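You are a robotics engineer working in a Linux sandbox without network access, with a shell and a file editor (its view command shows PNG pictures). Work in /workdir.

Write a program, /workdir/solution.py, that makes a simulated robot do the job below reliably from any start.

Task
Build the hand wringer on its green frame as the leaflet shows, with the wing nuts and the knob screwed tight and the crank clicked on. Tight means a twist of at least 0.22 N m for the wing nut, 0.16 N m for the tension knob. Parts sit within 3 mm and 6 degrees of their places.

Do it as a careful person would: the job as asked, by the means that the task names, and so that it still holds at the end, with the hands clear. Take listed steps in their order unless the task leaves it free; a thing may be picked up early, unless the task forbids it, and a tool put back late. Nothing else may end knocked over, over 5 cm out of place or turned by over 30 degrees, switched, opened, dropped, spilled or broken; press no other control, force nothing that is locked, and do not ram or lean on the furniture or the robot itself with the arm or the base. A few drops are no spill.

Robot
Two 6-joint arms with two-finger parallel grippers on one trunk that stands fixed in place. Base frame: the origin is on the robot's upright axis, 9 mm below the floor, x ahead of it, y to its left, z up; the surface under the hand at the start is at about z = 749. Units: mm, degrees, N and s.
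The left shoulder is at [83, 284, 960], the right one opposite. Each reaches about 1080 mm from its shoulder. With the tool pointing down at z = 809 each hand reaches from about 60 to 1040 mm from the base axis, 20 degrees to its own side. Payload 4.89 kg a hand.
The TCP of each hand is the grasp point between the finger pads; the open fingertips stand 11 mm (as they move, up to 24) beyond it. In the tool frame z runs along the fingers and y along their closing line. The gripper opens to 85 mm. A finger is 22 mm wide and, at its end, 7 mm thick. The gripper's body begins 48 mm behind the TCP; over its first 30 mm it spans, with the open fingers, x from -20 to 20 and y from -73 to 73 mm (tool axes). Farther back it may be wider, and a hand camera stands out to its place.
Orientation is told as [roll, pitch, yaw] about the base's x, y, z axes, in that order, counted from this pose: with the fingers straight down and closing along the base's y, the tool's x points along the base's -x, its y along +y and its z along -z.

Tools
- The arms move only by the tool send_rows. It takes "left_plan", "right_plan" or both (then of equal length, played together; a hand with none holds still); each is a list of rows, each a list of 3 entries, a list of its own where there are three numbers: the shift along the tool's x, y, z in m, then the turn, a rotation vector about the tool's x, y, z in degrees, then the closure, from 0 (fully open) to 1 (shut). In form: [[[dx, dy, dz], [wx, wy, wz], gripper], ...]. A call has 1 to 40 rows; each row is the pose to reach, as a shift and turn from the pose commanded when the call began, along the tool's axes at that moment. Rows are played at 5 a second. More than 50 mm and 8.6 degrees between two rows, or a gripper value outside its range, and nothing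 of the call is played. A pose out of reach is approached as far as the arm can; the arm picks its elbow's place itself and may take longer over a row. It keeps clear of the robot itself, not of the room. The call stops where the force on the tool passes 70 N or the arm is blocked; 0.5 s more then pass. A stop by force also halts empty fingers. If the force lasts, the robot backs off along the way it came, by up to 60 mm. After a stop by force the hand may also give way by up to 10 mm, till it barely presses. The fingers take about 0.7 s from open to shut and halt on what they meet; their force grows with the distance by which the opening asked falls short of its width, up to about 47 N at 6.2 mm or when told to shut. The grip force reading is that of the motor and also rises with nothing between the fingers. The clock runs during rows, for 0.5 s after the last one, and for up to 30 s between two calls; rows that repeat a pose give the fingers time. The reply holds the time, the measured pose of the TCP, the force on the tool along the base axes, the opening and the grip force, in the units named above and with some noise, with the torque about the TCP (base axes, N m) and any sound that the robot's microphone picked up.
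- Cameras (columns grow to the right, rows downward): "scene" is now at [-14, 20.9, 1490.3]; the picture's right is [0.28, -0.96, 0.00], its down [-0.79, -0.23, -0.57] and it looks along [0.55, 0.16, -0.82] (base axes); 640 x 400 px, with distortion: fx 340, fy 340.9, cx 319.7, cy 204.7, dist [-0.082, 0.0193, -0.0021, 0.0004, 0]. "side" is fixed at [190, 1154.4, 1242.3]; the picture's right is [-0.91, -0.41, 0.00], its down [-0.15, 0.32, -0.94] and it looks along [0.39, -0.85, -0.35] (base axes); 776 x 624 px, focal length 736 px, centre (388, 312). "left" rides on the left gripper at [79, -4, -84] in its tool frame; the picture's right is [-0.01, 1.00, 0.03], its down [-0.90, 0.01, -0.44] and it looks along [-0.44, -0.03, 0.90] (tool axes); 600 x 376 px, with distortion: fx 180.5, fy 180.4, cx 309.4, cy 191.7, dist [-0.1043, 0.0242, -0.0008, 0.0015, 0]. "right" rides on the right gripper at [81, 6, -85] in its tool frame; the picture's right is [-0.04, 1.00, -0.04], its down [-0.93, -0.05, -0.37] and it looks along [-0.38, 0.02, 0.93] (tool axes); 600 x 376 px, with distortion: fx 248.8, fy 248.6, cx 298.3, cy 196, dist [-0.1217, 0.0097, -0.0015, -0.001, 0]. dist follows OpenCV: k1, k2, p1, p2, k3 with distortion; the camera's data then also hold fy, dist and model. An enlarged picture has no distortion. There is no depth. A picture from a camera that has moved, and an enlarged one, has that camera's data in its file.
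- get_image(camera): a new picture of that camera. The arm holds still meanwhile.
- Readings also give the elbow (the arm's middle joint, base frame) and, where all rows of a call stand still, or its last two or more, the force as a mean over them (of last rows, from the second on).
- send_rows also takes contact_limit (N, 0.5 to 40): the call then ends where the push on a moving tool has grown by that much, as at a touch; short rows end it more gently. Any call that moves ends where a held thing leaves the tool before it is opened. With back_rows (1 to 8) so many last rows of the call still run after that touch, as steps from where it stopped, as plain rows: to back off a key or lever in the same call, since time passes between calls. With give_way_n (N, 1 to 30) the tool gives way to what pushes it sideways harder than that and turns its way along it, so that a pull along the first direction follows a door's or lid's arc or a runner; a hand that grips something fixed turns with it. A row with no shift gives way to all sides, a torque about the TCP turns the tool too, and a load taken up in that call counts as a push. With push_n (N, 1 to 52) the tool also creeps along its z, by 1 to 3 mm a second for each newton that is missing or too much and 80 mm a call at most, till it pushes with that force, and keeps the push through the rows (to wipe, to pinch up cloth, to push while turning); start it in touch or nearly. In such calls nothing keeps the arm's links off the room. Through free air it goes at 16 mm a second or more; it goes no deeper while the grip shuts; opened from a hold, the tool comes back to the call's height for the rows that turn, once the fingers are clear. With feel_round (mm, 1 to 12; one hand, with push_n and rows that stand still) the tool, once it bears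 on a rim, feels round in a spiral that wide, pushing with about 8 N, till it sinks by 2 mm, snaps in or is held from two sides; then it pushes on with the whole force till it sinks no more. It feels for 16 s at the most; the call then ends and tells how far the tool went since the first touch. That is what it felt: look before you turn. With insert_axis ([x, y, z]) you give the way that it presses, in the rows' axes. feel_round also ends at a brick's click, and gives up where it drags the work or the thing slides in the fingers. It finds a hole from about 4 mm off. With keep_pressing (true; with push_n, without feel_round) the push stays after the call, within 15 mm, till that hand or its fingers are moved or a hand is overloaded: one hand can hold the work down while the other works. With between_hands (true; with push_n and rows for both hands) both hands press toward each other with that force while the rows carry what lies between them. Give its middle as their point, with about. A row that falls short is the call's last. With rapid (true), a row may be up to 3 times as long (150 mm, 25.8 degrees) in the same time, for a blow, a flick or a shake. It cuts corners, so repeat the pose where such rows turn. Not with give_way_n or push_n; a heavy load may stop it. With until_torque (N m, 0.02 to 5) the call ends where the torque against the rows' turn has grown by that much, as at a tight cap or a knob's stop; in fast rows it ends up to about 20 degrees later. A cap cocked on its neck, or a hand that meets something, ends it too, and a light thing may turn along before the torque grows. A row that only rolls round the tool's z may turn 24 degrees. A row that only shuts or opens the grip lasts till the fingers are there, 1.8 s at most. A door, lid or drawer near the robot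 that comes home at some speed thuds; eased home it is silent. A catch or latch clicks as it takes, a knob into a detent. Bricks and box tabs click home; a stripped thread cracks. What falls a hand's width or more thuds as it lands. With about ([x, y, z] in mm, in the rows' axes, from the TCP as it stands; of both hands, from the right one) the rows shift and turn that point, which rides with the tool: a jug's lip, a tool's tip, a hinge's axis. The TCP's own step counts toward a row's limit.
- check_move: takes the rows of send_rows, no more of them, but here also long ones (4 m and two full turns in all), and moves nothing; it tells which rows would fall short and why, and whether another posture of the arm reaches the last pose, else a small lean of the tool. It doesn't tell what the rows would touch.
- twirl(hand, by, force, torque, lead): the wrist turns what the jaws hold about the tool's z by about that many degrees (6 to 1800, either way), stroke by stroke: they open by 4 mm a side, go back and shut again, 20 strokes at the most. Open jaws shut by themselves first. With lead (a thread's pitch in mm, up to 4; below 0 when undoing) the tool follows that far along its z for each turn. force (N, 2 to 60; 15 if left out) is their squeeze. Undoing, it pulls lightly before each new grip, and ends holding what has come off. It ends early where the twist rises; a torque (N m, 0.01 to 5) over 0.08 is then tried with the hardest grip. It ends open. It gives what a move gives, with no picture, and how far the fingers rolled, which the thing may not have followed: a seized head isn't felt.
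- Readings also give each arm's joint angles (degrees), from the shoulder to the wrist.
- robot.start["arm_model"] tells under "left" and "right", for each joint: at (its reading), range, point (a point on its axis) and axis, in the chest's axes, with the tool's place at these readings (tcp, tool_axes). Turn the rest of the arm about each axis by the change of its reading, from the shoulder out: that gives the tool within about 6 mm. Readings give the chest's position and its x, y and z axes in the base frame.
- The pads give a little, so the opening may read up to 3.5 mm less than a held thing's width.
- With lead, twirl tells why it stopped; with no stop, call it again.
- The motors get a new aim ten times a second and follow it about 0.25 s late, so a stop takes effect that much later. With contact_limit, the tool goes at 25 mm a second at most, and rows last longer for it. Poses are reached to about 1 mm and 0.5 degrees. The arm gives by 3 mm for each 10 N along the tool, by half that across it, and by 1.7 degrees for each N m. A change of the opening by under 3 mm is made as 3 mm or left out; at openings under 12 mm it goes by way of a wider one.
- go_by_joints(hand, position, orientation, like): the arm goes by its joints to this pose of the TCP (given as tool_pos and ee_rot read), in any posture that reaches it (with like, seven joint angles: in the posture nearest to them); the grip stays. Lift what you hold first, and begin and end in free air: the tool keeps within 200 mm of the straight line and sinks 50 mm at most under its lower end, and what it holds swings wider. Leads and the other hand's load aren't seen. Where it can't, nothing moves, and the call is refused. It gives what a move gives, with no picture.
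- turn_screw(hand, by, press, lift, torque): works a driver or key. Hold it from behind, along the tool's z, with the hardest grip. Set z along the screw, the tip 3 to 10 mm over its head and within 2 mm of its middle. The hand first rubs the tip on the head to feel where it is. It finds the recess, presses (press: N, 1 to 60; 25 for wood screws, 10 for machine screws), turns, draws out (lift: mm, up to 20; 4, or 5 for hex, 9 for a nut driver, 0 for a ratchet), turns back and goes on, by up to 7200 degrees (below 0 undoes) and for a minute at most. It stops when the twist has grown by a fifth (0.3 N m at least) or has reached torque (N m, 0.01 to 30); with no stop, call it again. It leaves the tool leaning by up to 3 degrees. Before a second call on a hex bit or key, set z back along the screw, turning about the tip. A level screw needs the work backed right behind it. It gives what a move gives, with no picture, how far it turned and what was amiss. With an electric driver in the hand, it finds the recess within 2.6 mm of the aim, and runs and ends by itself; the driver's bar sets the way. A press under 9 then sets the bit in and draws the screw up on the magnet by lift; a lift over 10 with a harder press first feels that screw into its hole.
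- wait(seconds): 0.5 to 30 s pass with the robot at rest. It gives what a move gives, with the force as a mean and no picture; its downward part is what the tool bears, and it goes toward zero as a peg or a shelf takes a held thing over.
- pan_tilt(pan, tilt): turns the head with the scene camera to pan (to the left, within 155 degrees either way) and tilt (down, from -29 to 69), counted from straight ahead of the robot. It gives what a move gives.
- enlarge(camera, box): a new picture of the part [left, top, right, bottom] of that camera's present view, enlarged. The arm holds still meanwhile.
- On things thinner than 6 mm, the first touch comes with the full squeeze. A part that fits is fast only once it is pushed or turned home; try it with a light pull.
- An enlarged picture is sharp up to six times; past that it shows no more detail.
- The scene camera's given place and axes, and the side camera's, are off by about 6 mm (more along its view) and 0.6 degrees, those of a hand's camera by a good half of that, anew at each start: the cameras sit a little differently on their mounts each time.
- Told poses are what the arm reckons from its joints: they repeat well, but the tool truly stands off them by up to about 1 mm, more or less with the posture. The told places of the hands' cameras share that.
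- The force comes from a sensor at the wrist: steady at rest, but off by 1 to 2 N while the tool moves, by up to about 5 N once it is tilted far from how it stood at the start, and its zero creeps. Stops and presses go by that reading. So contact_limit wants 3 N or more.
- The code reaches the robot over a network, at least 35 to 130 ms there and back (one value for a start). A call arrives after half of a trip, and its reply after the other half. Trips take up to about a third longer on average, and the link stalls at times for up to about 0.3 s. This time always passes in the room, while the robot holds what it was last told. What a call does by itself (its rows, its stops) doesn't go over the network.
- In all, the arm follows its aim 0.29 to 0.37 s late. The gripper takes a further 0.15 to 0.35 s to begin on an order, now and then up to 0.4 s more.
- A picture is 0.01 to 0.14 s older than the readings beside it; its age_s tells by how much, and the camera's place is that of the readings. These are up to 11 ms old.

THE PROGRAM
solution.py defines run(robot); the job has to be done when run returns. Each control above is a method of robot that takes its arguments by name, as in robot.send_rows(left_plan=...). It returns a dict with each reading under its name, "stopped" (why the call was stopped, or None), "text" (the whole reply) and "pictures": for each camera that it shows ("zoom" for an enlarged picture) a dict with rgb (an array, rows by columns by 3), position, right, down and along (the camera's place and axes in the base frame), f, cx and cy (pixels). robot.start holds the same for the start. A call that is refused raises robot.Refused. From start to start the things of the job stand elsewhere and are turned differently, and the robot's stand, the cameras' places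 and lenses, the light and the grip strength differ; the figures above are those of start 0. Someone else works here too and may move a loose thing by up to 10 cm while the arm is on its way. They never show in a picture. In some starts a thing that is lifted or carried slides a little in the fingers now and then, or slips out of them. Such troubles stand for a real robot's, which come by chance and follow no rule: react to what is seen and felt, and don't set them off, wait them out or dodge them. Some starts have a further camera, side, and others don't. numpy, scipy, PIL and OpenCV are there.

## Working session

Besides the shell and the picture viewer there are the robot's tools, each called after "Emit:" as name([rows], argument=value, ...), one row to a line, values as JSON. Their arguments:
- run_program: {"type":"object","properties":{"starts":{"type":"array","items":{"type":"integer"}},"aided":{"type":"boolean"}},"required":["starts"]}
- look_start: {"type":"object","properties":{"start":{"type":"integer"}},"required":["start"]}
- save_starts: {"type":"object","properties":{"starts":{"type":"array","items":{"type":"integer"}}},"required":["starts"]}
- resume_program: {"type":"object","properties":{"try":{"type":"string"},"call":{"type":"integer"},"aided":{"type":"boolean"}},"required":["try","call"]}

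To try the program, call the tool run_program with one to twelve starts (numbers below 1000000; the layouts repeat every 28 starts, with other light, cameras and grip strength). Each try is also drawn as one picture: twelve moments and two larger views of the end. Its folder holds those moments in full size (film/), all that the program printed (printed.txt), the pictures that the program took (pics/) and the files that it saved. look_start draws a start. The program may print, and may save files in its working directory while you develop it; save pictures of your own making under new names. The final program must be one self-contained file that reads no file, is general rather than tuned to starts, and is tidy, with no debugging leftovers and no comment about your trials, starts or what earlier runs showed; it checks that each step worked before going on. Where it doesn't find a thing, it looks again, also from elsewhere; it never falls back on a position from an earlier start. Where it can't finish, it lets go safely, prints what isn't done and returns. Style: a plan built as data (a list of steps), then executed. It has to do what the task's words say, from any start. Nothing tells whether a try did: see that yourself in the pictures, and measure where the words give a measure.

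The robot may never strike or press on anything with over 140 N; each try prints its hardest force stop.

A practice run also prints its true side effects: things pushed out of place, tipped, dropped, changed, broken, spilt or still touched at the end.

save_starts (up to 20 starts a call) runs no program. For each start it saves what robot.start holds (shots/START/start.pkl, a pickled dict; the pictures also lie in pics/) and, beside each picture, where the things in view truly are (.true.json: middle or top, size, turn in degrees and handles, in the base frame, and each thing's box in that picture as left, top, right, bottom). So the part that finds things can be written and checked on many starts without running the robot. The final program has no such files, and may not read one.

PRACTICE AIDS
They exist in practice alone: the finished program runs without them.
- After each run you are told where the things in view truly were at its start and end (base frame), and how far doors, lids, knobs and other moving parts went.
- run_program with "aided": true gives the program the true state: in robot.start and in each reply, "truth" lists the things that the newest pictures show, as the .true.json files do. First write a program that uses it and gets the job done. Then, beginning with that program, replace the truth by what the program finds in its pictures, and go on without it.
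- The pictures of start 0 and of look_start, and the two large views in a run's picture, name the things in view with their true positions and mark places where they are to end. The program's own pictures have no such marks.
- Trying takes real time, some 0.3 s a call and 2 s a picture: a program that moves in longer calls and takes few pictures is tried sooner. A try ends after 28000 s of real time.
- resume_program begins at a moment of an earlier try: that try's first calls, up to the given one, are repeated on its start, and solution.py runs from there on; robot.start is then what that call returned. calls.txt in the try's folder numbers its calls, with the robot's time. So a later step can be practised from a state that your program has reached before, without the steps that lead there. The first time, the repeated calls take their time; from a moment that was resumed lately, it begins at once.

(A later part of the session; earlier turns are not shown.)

View /tmp/b.jpg

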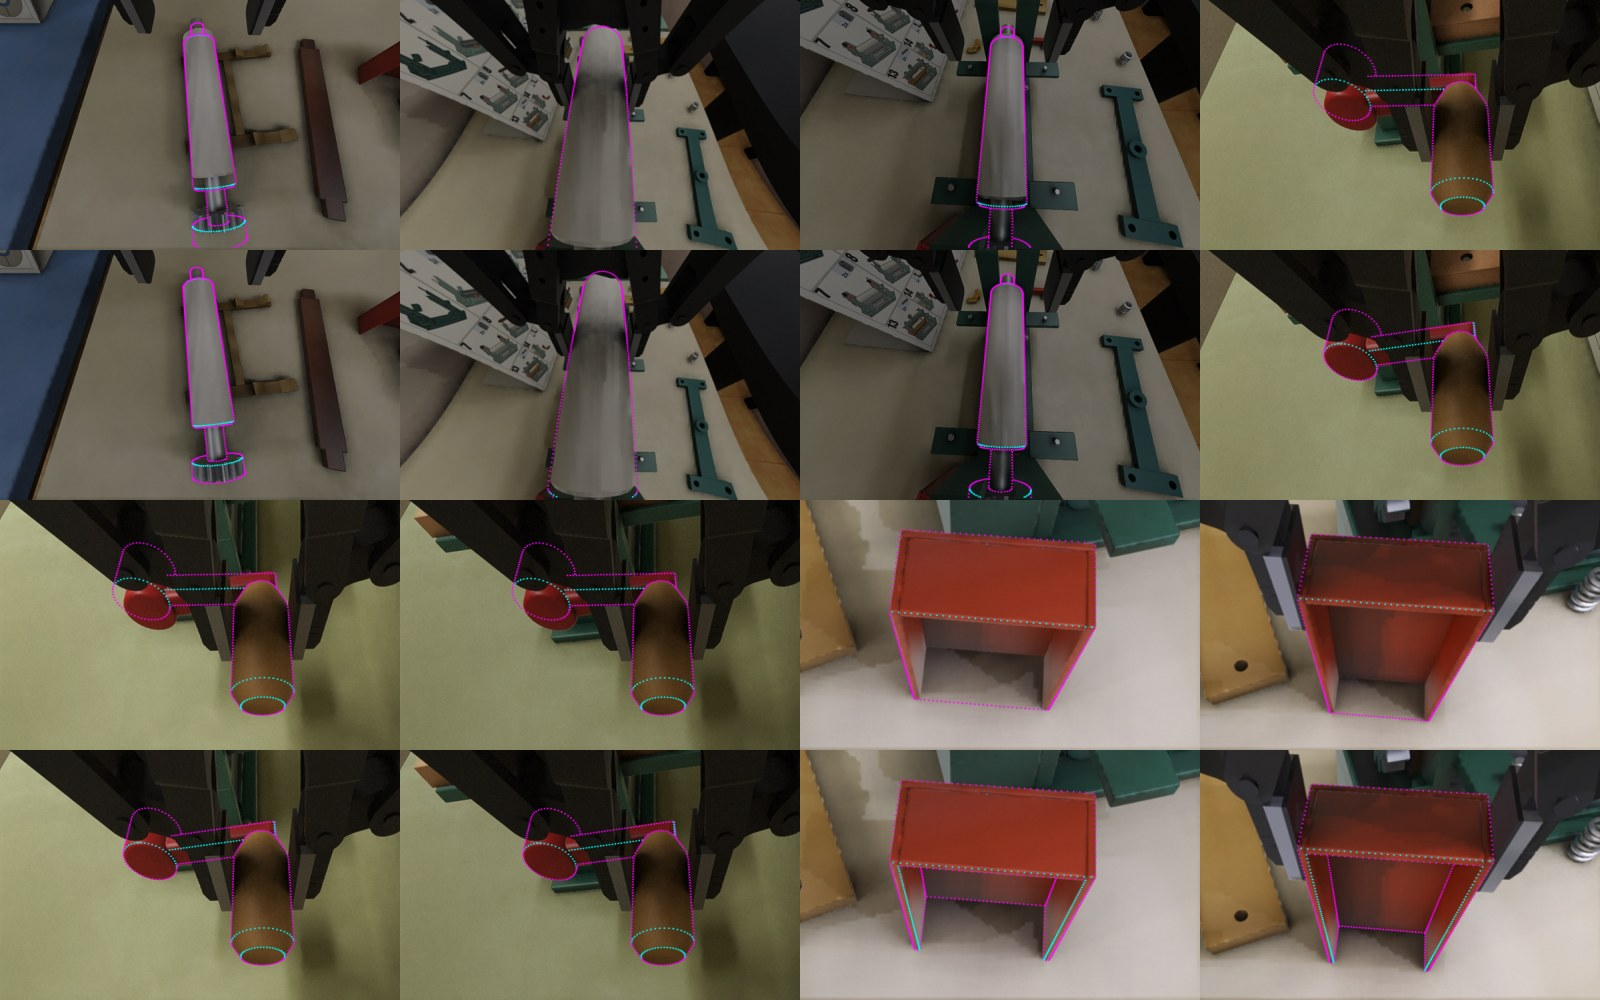

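```bash
cd /workdir/dev; python3 t_cases.py guard,board,bar seated 0 ../runs/034_start21[024] ; grep -h -B1 -A2 "seated" ../runs/034_start212/log.txt | grep -A3 "let go 5" | tail -8 | cut -c1-150; grep -B1 "DONE gear" ../runs/034_start214/log.txt
```

```text
210 322 seated pressure bar True [-0.   3.3 -0.   0.2  0.  -0. ]
212 780 seated feed board False [-0.1 11.  -0.8  0.2  0.   0.1]
214 205 seated gear guard False [ 0.  -1.9 -0.1  0.2 -0.   0.1]
13 cases 0.20958507977999175 s each
 seated 0.98 0.76 [ 0.52 -0.17 -0.33 -0.18 -0.1  -0.03] TRUE[-0.3  0.7  0.3]
DONE feed board 810 1668.4 1776 133
relay feed board left 52 13.0 2.0 [354.96 400.55 732.67] [0. 0. 1.]
--
 let go 58.1 [ 0.4 -0.7  0.8] None
 seated 0.94 0.47 [-0.02  0.11  0.26  0.06 -0.12 -0.22] TRUE[18.2  1.7 56.3]
DONE feed board 846 1738.4 1855 142
 square 0.68 [-0.   -1.59  0.74  0.07  6.36  0.02]
 seated 1.0 0.92 [-0.4  -0.68 -0.1   0.04 -0.04  0.04] TRUE[ 0.7 -1.1  1. ]
DONE gear guard 205 461.6 518 50
```

View /tmp/a.jpg

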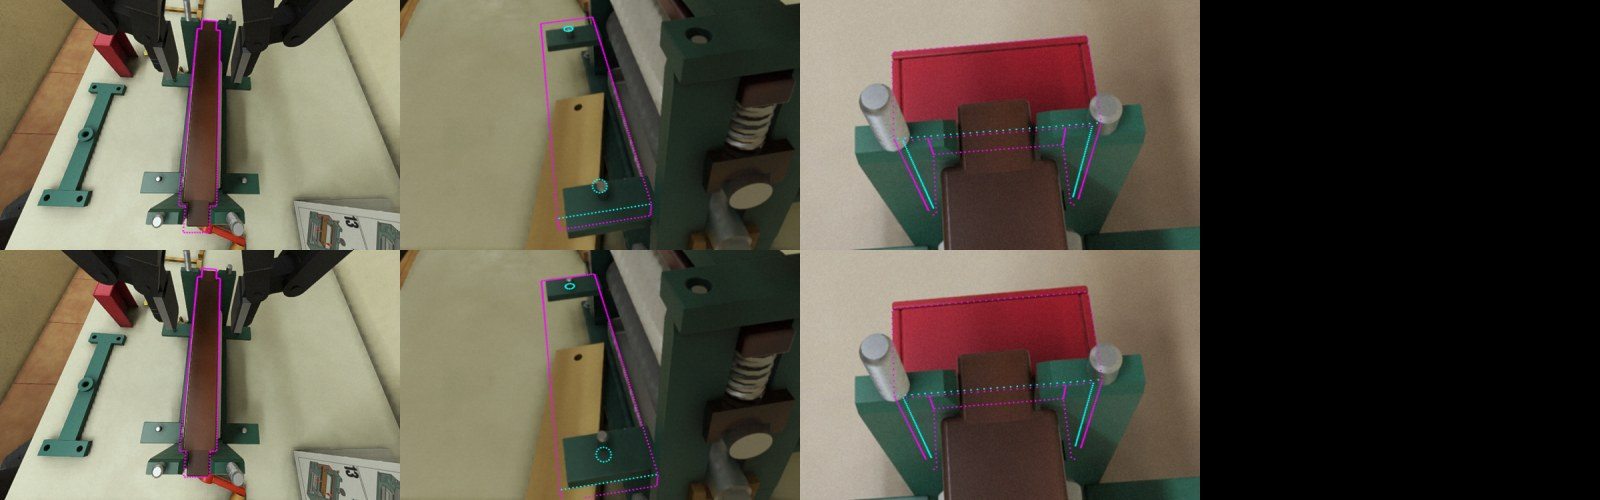

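```bash
cd /workdir/dev; cat PARTS; wc -l p*.py x_dev.py; cat build.sh
```

```text
p1_geom.py p2_parts.py p3_robot.py p4_see.py p5_world.py p5b_survey.py p6_hand.py p7_job.py
   370 p1_geom.py
   266 p2_parts.py
   198 p3_robot.py
   244 p4_see.py
   188 p5_world.py
   243 p5b_survey.py
   346 p6_hand.py
   375 p7_job.py
     7 plot.py
    86 x_dev.py
  2323 total
#!/bin/bash
cd /workdir/dev
cat "$@" > ../solution.py
python3 -c "import ast;ast.parse(open('/workdir/solution.py').read())"
[ctx3] leaflet = A3 420x297 leaning back 30 deg (top 150 behind foot, 258 high); grid lines: x -201..201 step 67.2, from foot 8, 94.5, 182, 269 along slope. cradle = H: rails at y=+-55 (10 wide), x +-72, ~14 high; rollers 80 apart.
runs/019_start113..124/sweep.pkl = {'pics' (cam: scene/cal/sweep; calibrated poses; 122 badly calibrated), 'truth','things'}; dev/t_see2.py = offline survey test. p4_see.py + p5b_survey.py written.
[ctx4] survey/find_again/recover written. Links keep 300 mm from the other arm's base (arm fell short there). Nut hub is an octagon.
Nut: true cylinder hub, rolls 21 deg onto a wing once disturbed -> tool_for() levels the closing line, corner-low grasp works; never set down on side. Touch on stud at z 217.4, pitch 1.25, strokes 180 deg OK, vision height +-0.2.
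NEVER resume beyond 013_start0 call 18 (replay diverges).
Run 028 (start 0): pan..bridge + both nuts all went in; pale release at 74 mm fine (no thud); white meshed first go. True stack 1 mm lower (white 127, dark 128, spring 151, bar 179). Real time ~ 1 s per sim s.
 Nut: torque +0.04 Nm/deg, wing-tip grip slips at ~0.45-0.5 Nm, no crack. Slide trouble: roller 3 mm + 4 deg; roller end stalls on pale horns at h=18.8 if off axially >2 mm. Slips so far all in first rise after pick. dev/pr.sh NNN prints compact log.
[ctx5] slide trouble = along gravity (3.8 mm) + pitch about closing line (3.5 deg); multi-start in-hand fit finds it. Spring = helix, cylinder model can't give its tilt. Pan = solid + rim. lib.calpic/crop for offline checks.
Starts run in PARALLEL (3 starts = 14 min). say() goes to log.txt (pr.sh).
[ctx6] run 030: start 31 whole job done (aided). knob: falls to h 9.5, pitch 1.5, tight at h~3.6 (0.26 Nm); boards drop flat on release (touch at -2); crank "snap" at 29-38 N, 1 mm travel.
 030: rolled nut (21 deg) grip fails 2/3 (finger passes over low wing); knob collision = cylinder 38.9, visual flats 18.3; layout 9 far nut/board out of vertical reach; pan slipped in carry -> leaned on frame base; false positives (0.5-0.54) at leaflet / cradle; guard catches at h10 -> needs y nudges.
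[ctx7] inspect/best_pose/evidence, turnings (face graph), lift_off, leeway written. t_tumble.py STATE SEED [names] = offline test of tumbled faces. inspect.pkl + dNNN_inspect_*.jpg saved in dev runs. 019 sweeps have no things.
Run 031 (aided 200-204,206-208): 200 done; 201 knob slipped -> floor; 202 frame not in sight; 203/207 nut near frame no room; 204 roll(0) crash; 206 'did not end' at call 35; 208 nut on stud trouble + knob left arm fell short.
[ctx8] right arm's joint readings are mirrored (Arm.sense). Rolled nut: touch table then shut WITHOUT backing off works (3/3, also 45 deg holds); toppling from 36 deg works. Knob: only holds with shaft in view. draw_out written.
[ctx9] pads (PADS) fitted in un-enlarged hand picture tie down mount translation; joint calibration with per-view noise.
```

```bash
cd /workdir/dev; cat p7_job.py
```

```text
# ---------------------------------------------------------------- the fitting of the parts

AROUND = tuple(shift(*turn(z=angle)[:3, 0] * radius) for radius, angles in ((1.2, (0, 180, 90, 270)), (2.2, range(30, 360, 60)))
               for angle in angles)
LENGTHWISE = (shift(y=2), shift(y=-2), shift(x=1.2), shift(x=-1.2), turn(z=0.8), turn(z=-0.8), shift(y=4), shift(y=-4))


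@dataclass
class Step:
    kind: Kind
    seat: np.ndarray          # the part's place, in the frame's axes
    entry: float              # how far from its place it comes to its guides
    put: str = "lower"        # the skill that puts it on
    secure: str = None        # the skill that then makes it fast
    slide: float = 0.0        # how far it may be left to slide down its guides
    nudges: tuple = AROUND    # what to try where it catches on the way
    thread: float = 0.0       # how far above its place its thread begins
    twist: float = 0.0        # with which it is tight, N m


class Builder(Handler):
    def ways_down(self, step):
        """The ways to lower the part toward its seat, each with the height at which the hand must let go."""
        seat, ways = self.frame.pose @ step.seat, []
        for arm, grasp in itertools.product(self.arms, step.kind.holds):
            reached = None
            for height in np.r_[step.entry + 60, np.arange(step.entry + 15, step.slide, -12), np.arange(step.slide, -1, -2)]:
                if not self.is_clear(arm, [lifted(seat, height) @ grasp.pose], grasp.opening, 2.0):
                    break
                reached = height
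            if reached is not None and reached <= step.slide:
                cost = grasp.cost + reached / 7 + strain(arm, lifted(seat, reached) @ grasp.pose)
                ways.append(Way(cost, arm, grasp, lifted(seat, step.entry + 15), step.seat, reached))
        return ways

    def ways_along(self, kind, seats, path, ease=13):
        """The ways to hold the part in which it can be led along path(seat), each with the best seat for it."""
        ways = []
        for arm, grasp in itertools.product(self.arms, kind.holds):
            tools = [[self.frame.pose @ pose @ grasp.pose for pose in path(seat)] for seat in seats]
            costs = [max(strain(arm, tool) for tool in way) for way in tools]
            for k in np.argsort(costs):
                if costs[k] < math.inf and self.is_clear(arm, tools[k], grasp.width + ease, 2.0):
                    ways.append(Way(grasp.cost + costs[k], arm, grasp, tools[k][0] @ inv(grasp.pose), seats[k]))
                    break
        return ways

    def sight(self, arm, points):
        """Measures the load and the frame in one picture; returns the frame's pose as this hand sees it."""
        picture = self.measure_load(arm, [points])
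        screens = self.screens(picture, arm, self.frame) + [(arm.load.thing.kind.shape, picture.tool @ arm.load.pose)]
        pose, support = refine([picture], FRAME.shape, self.frame.pose, (1, 1, 0.7, 0.05, 0.05, 0.1), (2, 1, 0.6), screens)
        say(" guide", support, six_of(inv(self.frame.pose) @ pose))
        return pose if support > 0.4 else self.frame.pose

    def feed(self, arm, step, seat, end, near, back=Z):
        """Leads the load into its guides, from the entry toward the end (both are distances from the seat), till it
        meets something. Where that is not yet near, it is nudged and tried again. Returns the distance reached."""
        load, start = arm.load, step.entry + 4
        limit = 4.5 if load.thing.kind.shape.radius > 60 else 10

        def at(way):
            return load.tool_at(seat @ shift(*back * way) @ nudge)
        untried, best = [UPRIGHT], math.inf
        while untried:
            nudge, ways = untried.pop(0), [start]
            while ways[-1] > end:
                ways.append(max(end, ways[-1] - (5 if 30 < ways[-1] < step.entry - 10 else 1.8)))
            if apart(nudge, UPRIGHT)[0] > 4.5 or not self.is_clear(arm, [at(way) for way in ways[::4] if way > near], arm.gap, -1.0):
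                continue
            arm.settle_at(at(start))
            touched = arm.follow([at(way) for way in ways[1:]], contact_limit=limit)
            reached = back @ (inv(seat) @ arm.pose @ load.pose)[:3, 3]
            say(" feed", touched, six_of(inv(seat) @ arm.pose @ load.pose), arm.force, arm.torque, arm.reply.get("heard"))
            if reached < near:
                return reached
            if reached < best - 2.2:
                untried, best = [nudge @ further for further in step.nudges], reached
            start = min(start, reached + 4)
            arm.move(at(start), 5)
            self.measure_load(arm)
        arm.move(shift(*seat[:3, :3] @ back * (step.entry + 15 - start)) @ arm.aim, 10)
        raise Trouble("the %s does not go in as it is held" % step.kind.name)

    def sits(self, arm, thing, seat):
        """Whether the hand's camera shows the thing in this place."""
        shape = thing.kind.shape
        picture = arm.look(apply(seat, shape.corners))
        screens = self.screens(picture, arm, thing)
        ray = unit(apply(seat, shape.centre) - picture.pose[:3, 3])
        pose, support = refine([picture], shape, seat, (1, 1, 0.3, 0.3, 0.3, 0.5), (2.5, 1.5, 1, 0.6), screens, seat, shape.radius > 45)
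        off = np.linalg.norm(np.cross(apply(pose - seat, shape.corners), ray), axis=1).max()
        say(" seated", support, off, six_of(inv(seat) @ pose), truth(self, thing, seat))
        case("seated", self, arm, picture, thing, seat, pose)
        if support < (0.45 if thing.kind is SPRING else 0.6) or off > 3:
            return False
        thing.pose = seat
        return True

    def shows(self, arm, thing, step):
        return (self.stands if step.thread else self.sits)(arm, thing, self.frame.pose @ step.seat)

    def confirm(self, arm, thing, step):
        if not self.shows(arm, thing, step):
            thing.state = "lost"
            raise Trouble("the %s does not show in its place" % thing.kind.name)

    def lower(self, step):
        """Lowers a part into its guides, from above."""
        way = self.fetch(step.kind, self.ways_down(step))
        arm, load, seat = way.arm, way.arm.load, self.frame.pose @ step.seat
        say("==", step.kind.name, arm.name, way.grasp.cost, "release at", way.release)
        self.bring(arm, way.goal)
        mouth = apply(lifted(seat, step.entry - 15), step.kind.shape.corners)
        seen = self.sight(arm, mouth + np.sign(mouth - mouth.mean(0)) * 15) @ step.seat
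        reached = self.feed(arm, step, seen, way.release or -2, step.slide + 14 if way.release else 2.2)
        self.let_go(arm, "fitted", max(50, step.entry + 20 - reached))
        self.confirm(arm, load.thing, step)

    def start(self, step):
        """Sets a nut or a screw on its thread, and turns it till the thread has caught."""
        def path(seat):
            return [lifted(seat, step.entry + 15)] + [lifted(seat, step.thread - 2) @ turn(z=-a) for a in (0, 25, 50)]
        way = self.fetch(step.kind, self.ways_along(step.kind, [step.seat @ spin for spin in spins(20)], path))
        arm, load = way.arm, way.arm.load
        say("==", step.kind.name, arm.name, way.grasp.cost, lean_and_yaw(self.frame.pose @ way.seat @ way.grasp.pose))
        self.bring(arm, way.goal)
        seat = self.sight(arm, apply(self.frame.pose @ step.seat, box(pm(40), pm(40), (-10, step.entry)))) @ way.seat
        reached = self.feed(arm, step, seat, step.thread - 5, step.thread + 3)
        arm.follow([load.tool_at(lifted(seat, reached - 1.5) @ turn(z=-angle)) for angle in range(0, 51, 5)])
        say(" turned", six_of(inv(seat) @ arm.pose @ load.pose), arm.force, arm.torque)
        self.let_go(arm, "fitted")

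    def stands(self, arm, thing, seat):
        """Whether the hand's camera shows the nut or screw on the thread over this seat; if so, its pose is measured."""
        shape = thing.kind.shape
        picture = arm.look(apply(seat, box(pm(20), pm(20), (shape.high[2] - 20, shape.high[2] + 8))))
        screens = self.screens(picture, arm, thing)
        guesses = sorted((lifted(seat, height) @ turn(z=angle) for height in range(0, 18, 3) for angle in range(0, 360 // len(thing.kind.twins), 10)),
                         key=lambda pose: promise(picture, shape, inv(picture.pose) @ pose, screens[-1:]))
        pose, support = max((refine([picture], shape, guess, (0.5, 0.5, 3, 0.1, 0.1, 8), (3, 2, 1, 0.6), screens) for guess in guesses[-4:]),
                            key=lambda fit: fit[1])
        say(" seen", support, six_of(inv(seat) @ pose), truth(self, thing, pose))
        case("gauge", self, arm, picture, thing, thing.pose, pose)
        if support < 0.5 or np.linalg.norm((pose - seat)[:2, 3]) > 4:
            return False
        thing.pose = pose
        return True

    def way_over(self, thing, arms):
        """The arm that best gets over a nut or a screw, and its tool's poses on the way down, with the wrist wound up."""
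        choices = []
        for arm, twin in itertools.product(arms, thing.kind.twins):
            tool = thing.pose @ twin @ thing.kind.wrench.pose
            path = [eased(arm, lifted(tool, height), 4 + height / 4) for height in (45, 25, 0)]
            if all(strain(arm, pose) < math.inf for pose in path):
                course, spin, _ = arm.posture(path[-1])
                choices.append((apart(tool, path[0])[1] - arm.side * course / 30 - spin / 1000, arm, path))
        if not choices:
            raise Trouble("no hand gets over the " + thing.kind.name)
        return min(choices, key=lambda choice: choice[0])[1:]

    def tighten(self, step, thing):
        """Turns a nut or a screw down, stroke by stroke, till the wrist feels well over the twist that it needs."""
        kind, seat = step.kind, self.frame.pose @ step.seat
        grasp, period = kind.wrench, 360 / len(kind.twins)

        def height():
            return thing.pose[2, 3] - seat[2, 3]
        thing.pose = lifted(seat, height()) @ turn(z=heading((inv(seat) @ thing.pose)[:3, 0]))
        arm, path = self.way_over(thing, self.arms)
        self.go(arm, path[0], grasp.opening)
        self.confirm(arm, thing, step)
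        arm, path = self.way_over(thing, [arm])
        self.go(arm, path[1])
        if arm.feel_to(path[2], 7, 5):
            raise Trouble("the fingers do not get round the " + kind.name)
        def st(n): say(n,six_of(inv(seat)@arm.pose@inv(grasp.pose))[:3],'F',arm.force,'T',arm.torque[2]-rest,'gap',arm.gap,arm.spin)      # dev
        for stroke in range(20):
            rest, angle = arm.torque[2], arm.spin + 135
            arm.set_gap(0)
            slow = height() - kind.pitch * angle / 360 < 1.5
            seated = arm.roll(angle, 6 if slow else 22.5, kind.pitch, until_torque=0.1)
            if seated or not stroke: st(" turn %d" % stroke)      # dev
            while seated and arm.torque[2] - rest < 1.55 * step.twist and arm.spin > -168:
                arm.roll(2)
                st(" more")      # dev
            tight = arm.torque[2] - rest >= 1.55 * step.twist
            thing.pose = arm.aim @ inv(grasp.pose)
            arm.set_gap(grasp.opening)
            if tight:
                break
            arm.roll(-period * ((168 - arm.spin) // period))
            if stroke % 4 == 1:
                self.confirm(arm, thing, step)
                arm.settle_at(lifted(arm.aim, (thing.pose @ grasp.pose - arm.aim)[2, 3]))
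        arm.move(eased(arm, lifted(arm.aim, 50), 15), 15, settle=1)
        self.confirm(arm, thing, step)
        if not tight or height() > 3.5:
            raise Trouble("the %s is not screwed down" % kind.name)

    def hook_on(self, step):
        """Hooks a board onto its pegs aslant, as the rollers leave no room for the hand, and lets it sink flat."""
        def ways(approach):
            return self.ways_along(step.kind, [lifted(step.seat, step.entry) @ turn(y=slant) for slant in range(18, 30, 2)],
                                   lambda seat: (lifted(seat, 8) @ shift(z=approach), lifted(seat, 8), lifted(seat, -3)), 6)
        way = self.fetch(step.kind, ways(40) + [replace(way, cost=way.cost + 3) for way in ways(18)])
        arm, load = way.arm, way.arm.load
        say("==", step.kind.name, arm.name, way.grasp.cost, round(math.degrees(math.acos(way.seat[2, 2]))))
        self.bring(arm, way.goal)
        seat = self.sight(arm, apply(self.frame.pose @ step.seat, step.kind.shape.corners)) @ way.seat
        arm.feel_to(load.tool_at(lifted(seat, 8)), 6, 5)
        arm.settle_at(load.tool_at(lifted(seat, 4)))
        touched = arm.feel_to(load.tool_at(lifted(seat, -5)), 4, 1)
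        say(" touch", touched, (arm.pose @ load.pose - seat)[:3, 3] @ self.frame.pose[:3, :3], six_of(inv(seat) @ arm.pose @ load.pose)[3:], arm.force, arm.torque)
        self.let_go(arm, "fitted", 70, 6)
        if not self.shows(arm, load.thing, step):
            self.press_down(step, load.thing)

    def prod(self, thing, spots, push):
        """Brings a hand's shut fingertips 30 mm before one of the spots on the thing; returns the arm and the tool's pose there."""
        turns = [turn(*unit(np.cross(-Z, push) + 0.001 * turn(z=way)[:3, 0]) * lean) @ turn(z=spin) @ DOWN if push[2] else
                 turn(*push * way) @ turn(*np.cross(-Z, push) * lean) @ turn(z=spin) @ DOWN
                 for way in ((0, 45, 90, 135, 180, 225, 270, 315) if push[2] else (0, -25, 25))
                 for lean in ((15, 30, 45) if push[2] else (35, 45, 52)) for spin in heading(self.frame.pose[:3, 0]) + np.array((90, -90))]
        tools = [(arm, shift(*spot) @ T @ shift(z=-fingertip(0))) for arm in self.arms for spot in spots for T in turns]
        for arm, tool in sorted(tools, key=lambda choice: strain(*choice)):
            if strain(arm, tool) < math.inf and self.is_clear(arm, [tool], 0, 3, skip=[thing]) \
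                    and self.is_clear(arm, [shift(*push * -way) @ backed(tool, back) for way, back in ((18, 0), (30, 0), (30, 25), (30, 50))], 0, 2):
                arm.set_gap(0)
                self.go(arm, shift(*push * -30) @ tool)
                return arm, tool
        raise Trouble("no hand gets at the " + thing.kind.name)

    def press_down(self, step, thing):
        """Presses a board flat onto its brackets."""
        seat = self.frame.pose @ step.seat
        arm, tool = self.prod(thing, apply(seat, [(-8, 0, 14), (-8, 30, 14), (-8, -30, 14)]), -Z)
        arm.feel_to(lifted(tool, -5), 8, 2)
        say(" pressed", apply(inv(seat) @ arm.pose, gripper(0).corners)[:, 2].min() - 12, arm.force, lean_and_yaw(tool))
        arm.move(lifted(tool, 30), 10)
        arm.retreat()
        self.confirm(arm, thing, step)

    def find_square(self, seat):
        """The pose of the grey roller's square end."""
        views = [(arm, tool) for arm in self.arms for tool in self.viewpoints(arm, seat[:3, 3], 200, (20, 35, 50))]
        for arm, tool in sorted(views, key=lambda v: apply(inv(seat) @ v[1], v[0].mount[:3, 3])[1] + 10 * strain(*v))[:3]:
            self.go(arm, tool, FULL_GAP)
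            picture = arm.look(apply(seat, SQUARE.corners))
            screens = self.screens(picture, arm, self.of(GREY)[0])
            pose, support = max((refine([picture], SQUARE, seat @ turn(y=angle), (0.7, 1, 0.7, 0.1, 6, 0.1), (2, 1.2, 0.7, 0.4), screens, seat)
                                 for angle in range(-45, 45, 10)), key=lambda fit: fit[1])
            say(" square", support, six_of(inv(seat) @ pose))
            dbg("square", picture, [(SQUARE, pose)])
            if support > 0.5:
                return pose
        raise Trouble("the roller's square does not show")

    def slide_on(self, step):
        """Slides the crank onto the square, whichever way that is turned."""
        square = inv(self.frame.pose) @ self.find_square(self.frame.pose @ step.seat)
        seats = [square @ turn(y=angle) for angle in range(0, 360, 90)]
        way = self.fetch(step.kind, self.ways_along(step.kind, seats, lambda seat: [seat @ shift(y=-y) for y in (40, 20, 0)]))
        say("==", step.kind.name, way.arm.name, way.grasp.cost, six_of(way.seat))
        self.bring(way.arm, way.goal)
        self.measure_load(way.arm)
        self.feed(way.arm, step, self.frame.pose @ way.seat, 0, 8, -Y)
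        self.let_go(way.arm, "fitted")

    def press_on(self, step, thing):
        """Pushes on the crank's hub till it clicks, or till it has borne more than any click takes."""
        seat = self.frame.pose @ step.seat
        push = seat[:3, 1] * [1, 1, 0]
        arm, tool = self.prod(thing, apply(seat, [(0, -31, 0)]), push)
        arm.feel_to(tool, 5, 2)
        for _ in range(18):
            home = any(sound in str(arm.reply.get("heard")) for sound in ("snap", "click")) or -arm.force @ push > 52
            if home or (arm.pose - tool)[:3, 3] @ push > 10:
                break
            arm.move(shift(*push * 1.8) @ arm.aim, settle=2)
        short = (tool - arm.pose)[:3, 3] @ push
        say(" pushed", home, short, arm.force, arm.reply.get("heard"))
        arm.move(shift(*push * -30) @ tool, 5)
        arm.retreat()
        dbg("pressed", arm.look(apply(seat, box(pm(70), (-80, 0), pm(70)))))
        if not home or short > 0.5:
            thing.state = "lost"
            raise Trouble("the crank did not click on")

    def is_at(self, thing, step, within=30):
        off = (thing.pose - self.frame.pose @ step.seat)[:3, 3]
        return thing.kind is step.kind and np.linalg.norm(off * [1, 1, 0.2]) < within and off[2] > -25

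    def account_for(self, thing, step):
        """Looks for a thing that is not where it should be: in the step's place if it was near there, then on the table."""
        seat = self.frame.pose @ step.seat
        if self.is_at(thing, step, 80) and thing.kind is not CRANK:
            for arm in self.round_trip(replace(thing, pose=seat), 2, thing):
                if self.shows(arm, thing, step):
                    thing.state = "fitted"
                    return
        self.things.remove(thing)
        if not self.find_again(thing.kind, thing.centre) and self.is_at(thing, step):
            print("The %s went onto the frame, but no picture bears out that it sits right." % thing.kind.name)
            self.things.append(Thing(thing.kind, thing.pose if step.secure else seat, "fitted"))

    def perform(self, step, tries=12):
        """Does one step; after trouble it looks how things now stand, and tries again. Returns whether it is done."""
        def placed():
            return [thing for thing in self.of(step.kind, "fitted") if self.is_at(thing, step)]
        troubles = []
        for arm in self.arms:
            arm.barred.clear()
        while len(troubles) < tries and not (troubles[-4:] == troubles[-1:] * 4 and troubles and "slipped" not in troubles[-1]):
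            try:
                for arm in self.arms if troubles else ():
                    self.free_hand(arm)
                for thing in [thing for thing in self.things if thing.state == "lost"]:
                    self.account_for(thing, step)
                if not placed():
                    getattr(self, step.put)(step)
                for thing in placed() if step.secure else ():
                    getattr(self, step.secure)(step, thing)
                if placed():
                    return True
            except (Trouble, self.robot.Refused) as trouble:
                print("Fitting the %s: %s." % (step.kind.name, trouble))
                troubles.append(str(trouble))
        return False

    def finish(self):
        """Sets down what is still held, and takes both hands away."""
        for action in (self.free_hand, self.leave_load, lambda arm: self.go(arm, None)):
            for arm in self.arms:
                try:
                    action(arm)
                except (Trouble, self.robot.Refused) as trouble:
                    print("Clearing the %s hand: %s." % (arm.name, trouble))


ENDS = (POST_Y, -POST_Y)
PLAN = [
    Step(PAN, shift(z=8), entry=76, nudges=LENGTHWISE),
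    *[Step(PALE, shift(0, y, SLOT_FLOOR), entry=140, slide=84) for y in ENDS],
    Step(GREY, shift(z=GREY_AXIS), entry=126, nudges=LENGTHWISE),
    Step(WHITE, shift(z=WHITE_AXIS), entry=80.5, nudges=(turn(y=7), *LENGTHWISE, turn(y=-7))),
    *[Step(DARK, shift(0, y, 128.3), entry=70, slide=24) for y in ENDS],
    *[Step(SPRING, shift(0, y, 151), entry=47) for y in ENDS],
    Step(BAR, shift(z=BAR_TOP - 12), entry=19, nudges=LENGTHWISE),
    Step(GUARD, shift(0, 133.3, 50), entry=106, nudges=(*AROUND[3::-1], turn(z=1.5), turn(z=-1.5), *AROUND[4:])),
    Step(BRIDGE, shift(z=POST_TOP), entry=29, nudges=(*AROUND[:4], turn(z=0.8), turn(z=-0.8), *AROUND[4:])),
    *[Step(NUT, shift(x, y, BRIDGE_TOP), entry=16.3, put="start", secure="tighten", thread=7.5, twist=0.22) for x, y in STUDS],
    Step(KNOB, shift(z=BAR_TOP), entry=27, put="start", secure="tighten", thread=6, twist=0.16),
    *[Step(BOARD, turn(z=side) @ shift(60, 0, 80), entry=11.3, put="hook_on") for side in (180, 0)],
    Step(CRANK, shift(0, -120.5, GREY_AXIS), entry=18.5, put="slide_on", secure="press_on",
         nudges=(*(turn(x=90) @ nudge @ turn(x=-90) for nudge in AROUND), turn(y=5), turn(y=-5)))]


def run(robot):
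    robot = Counted(robot)      # dev
    builder, steps = Builder(robot), list(PLAN)
    try:
        builder.survey()
        surveyed(builder)      # dev
        while steps and (builder.perform(steps[0]) or skipped(builder, steps[0])):
            say("DONE", steps[0].kind.name, robot._n, robot._clock, round(time.time() - T0), round(time.process_time()))
            save_state(builder, len(steps))      # dev
            steps.pop(0)
    except (Trouble, robot.Refused) as trouble:
        print("Looking round: %s." % trouble)
    builder.finish()
    print("Not fitted: %s." % ", ".join(step.kind.name for step in steps) if steps else "The wringer is built.")
```

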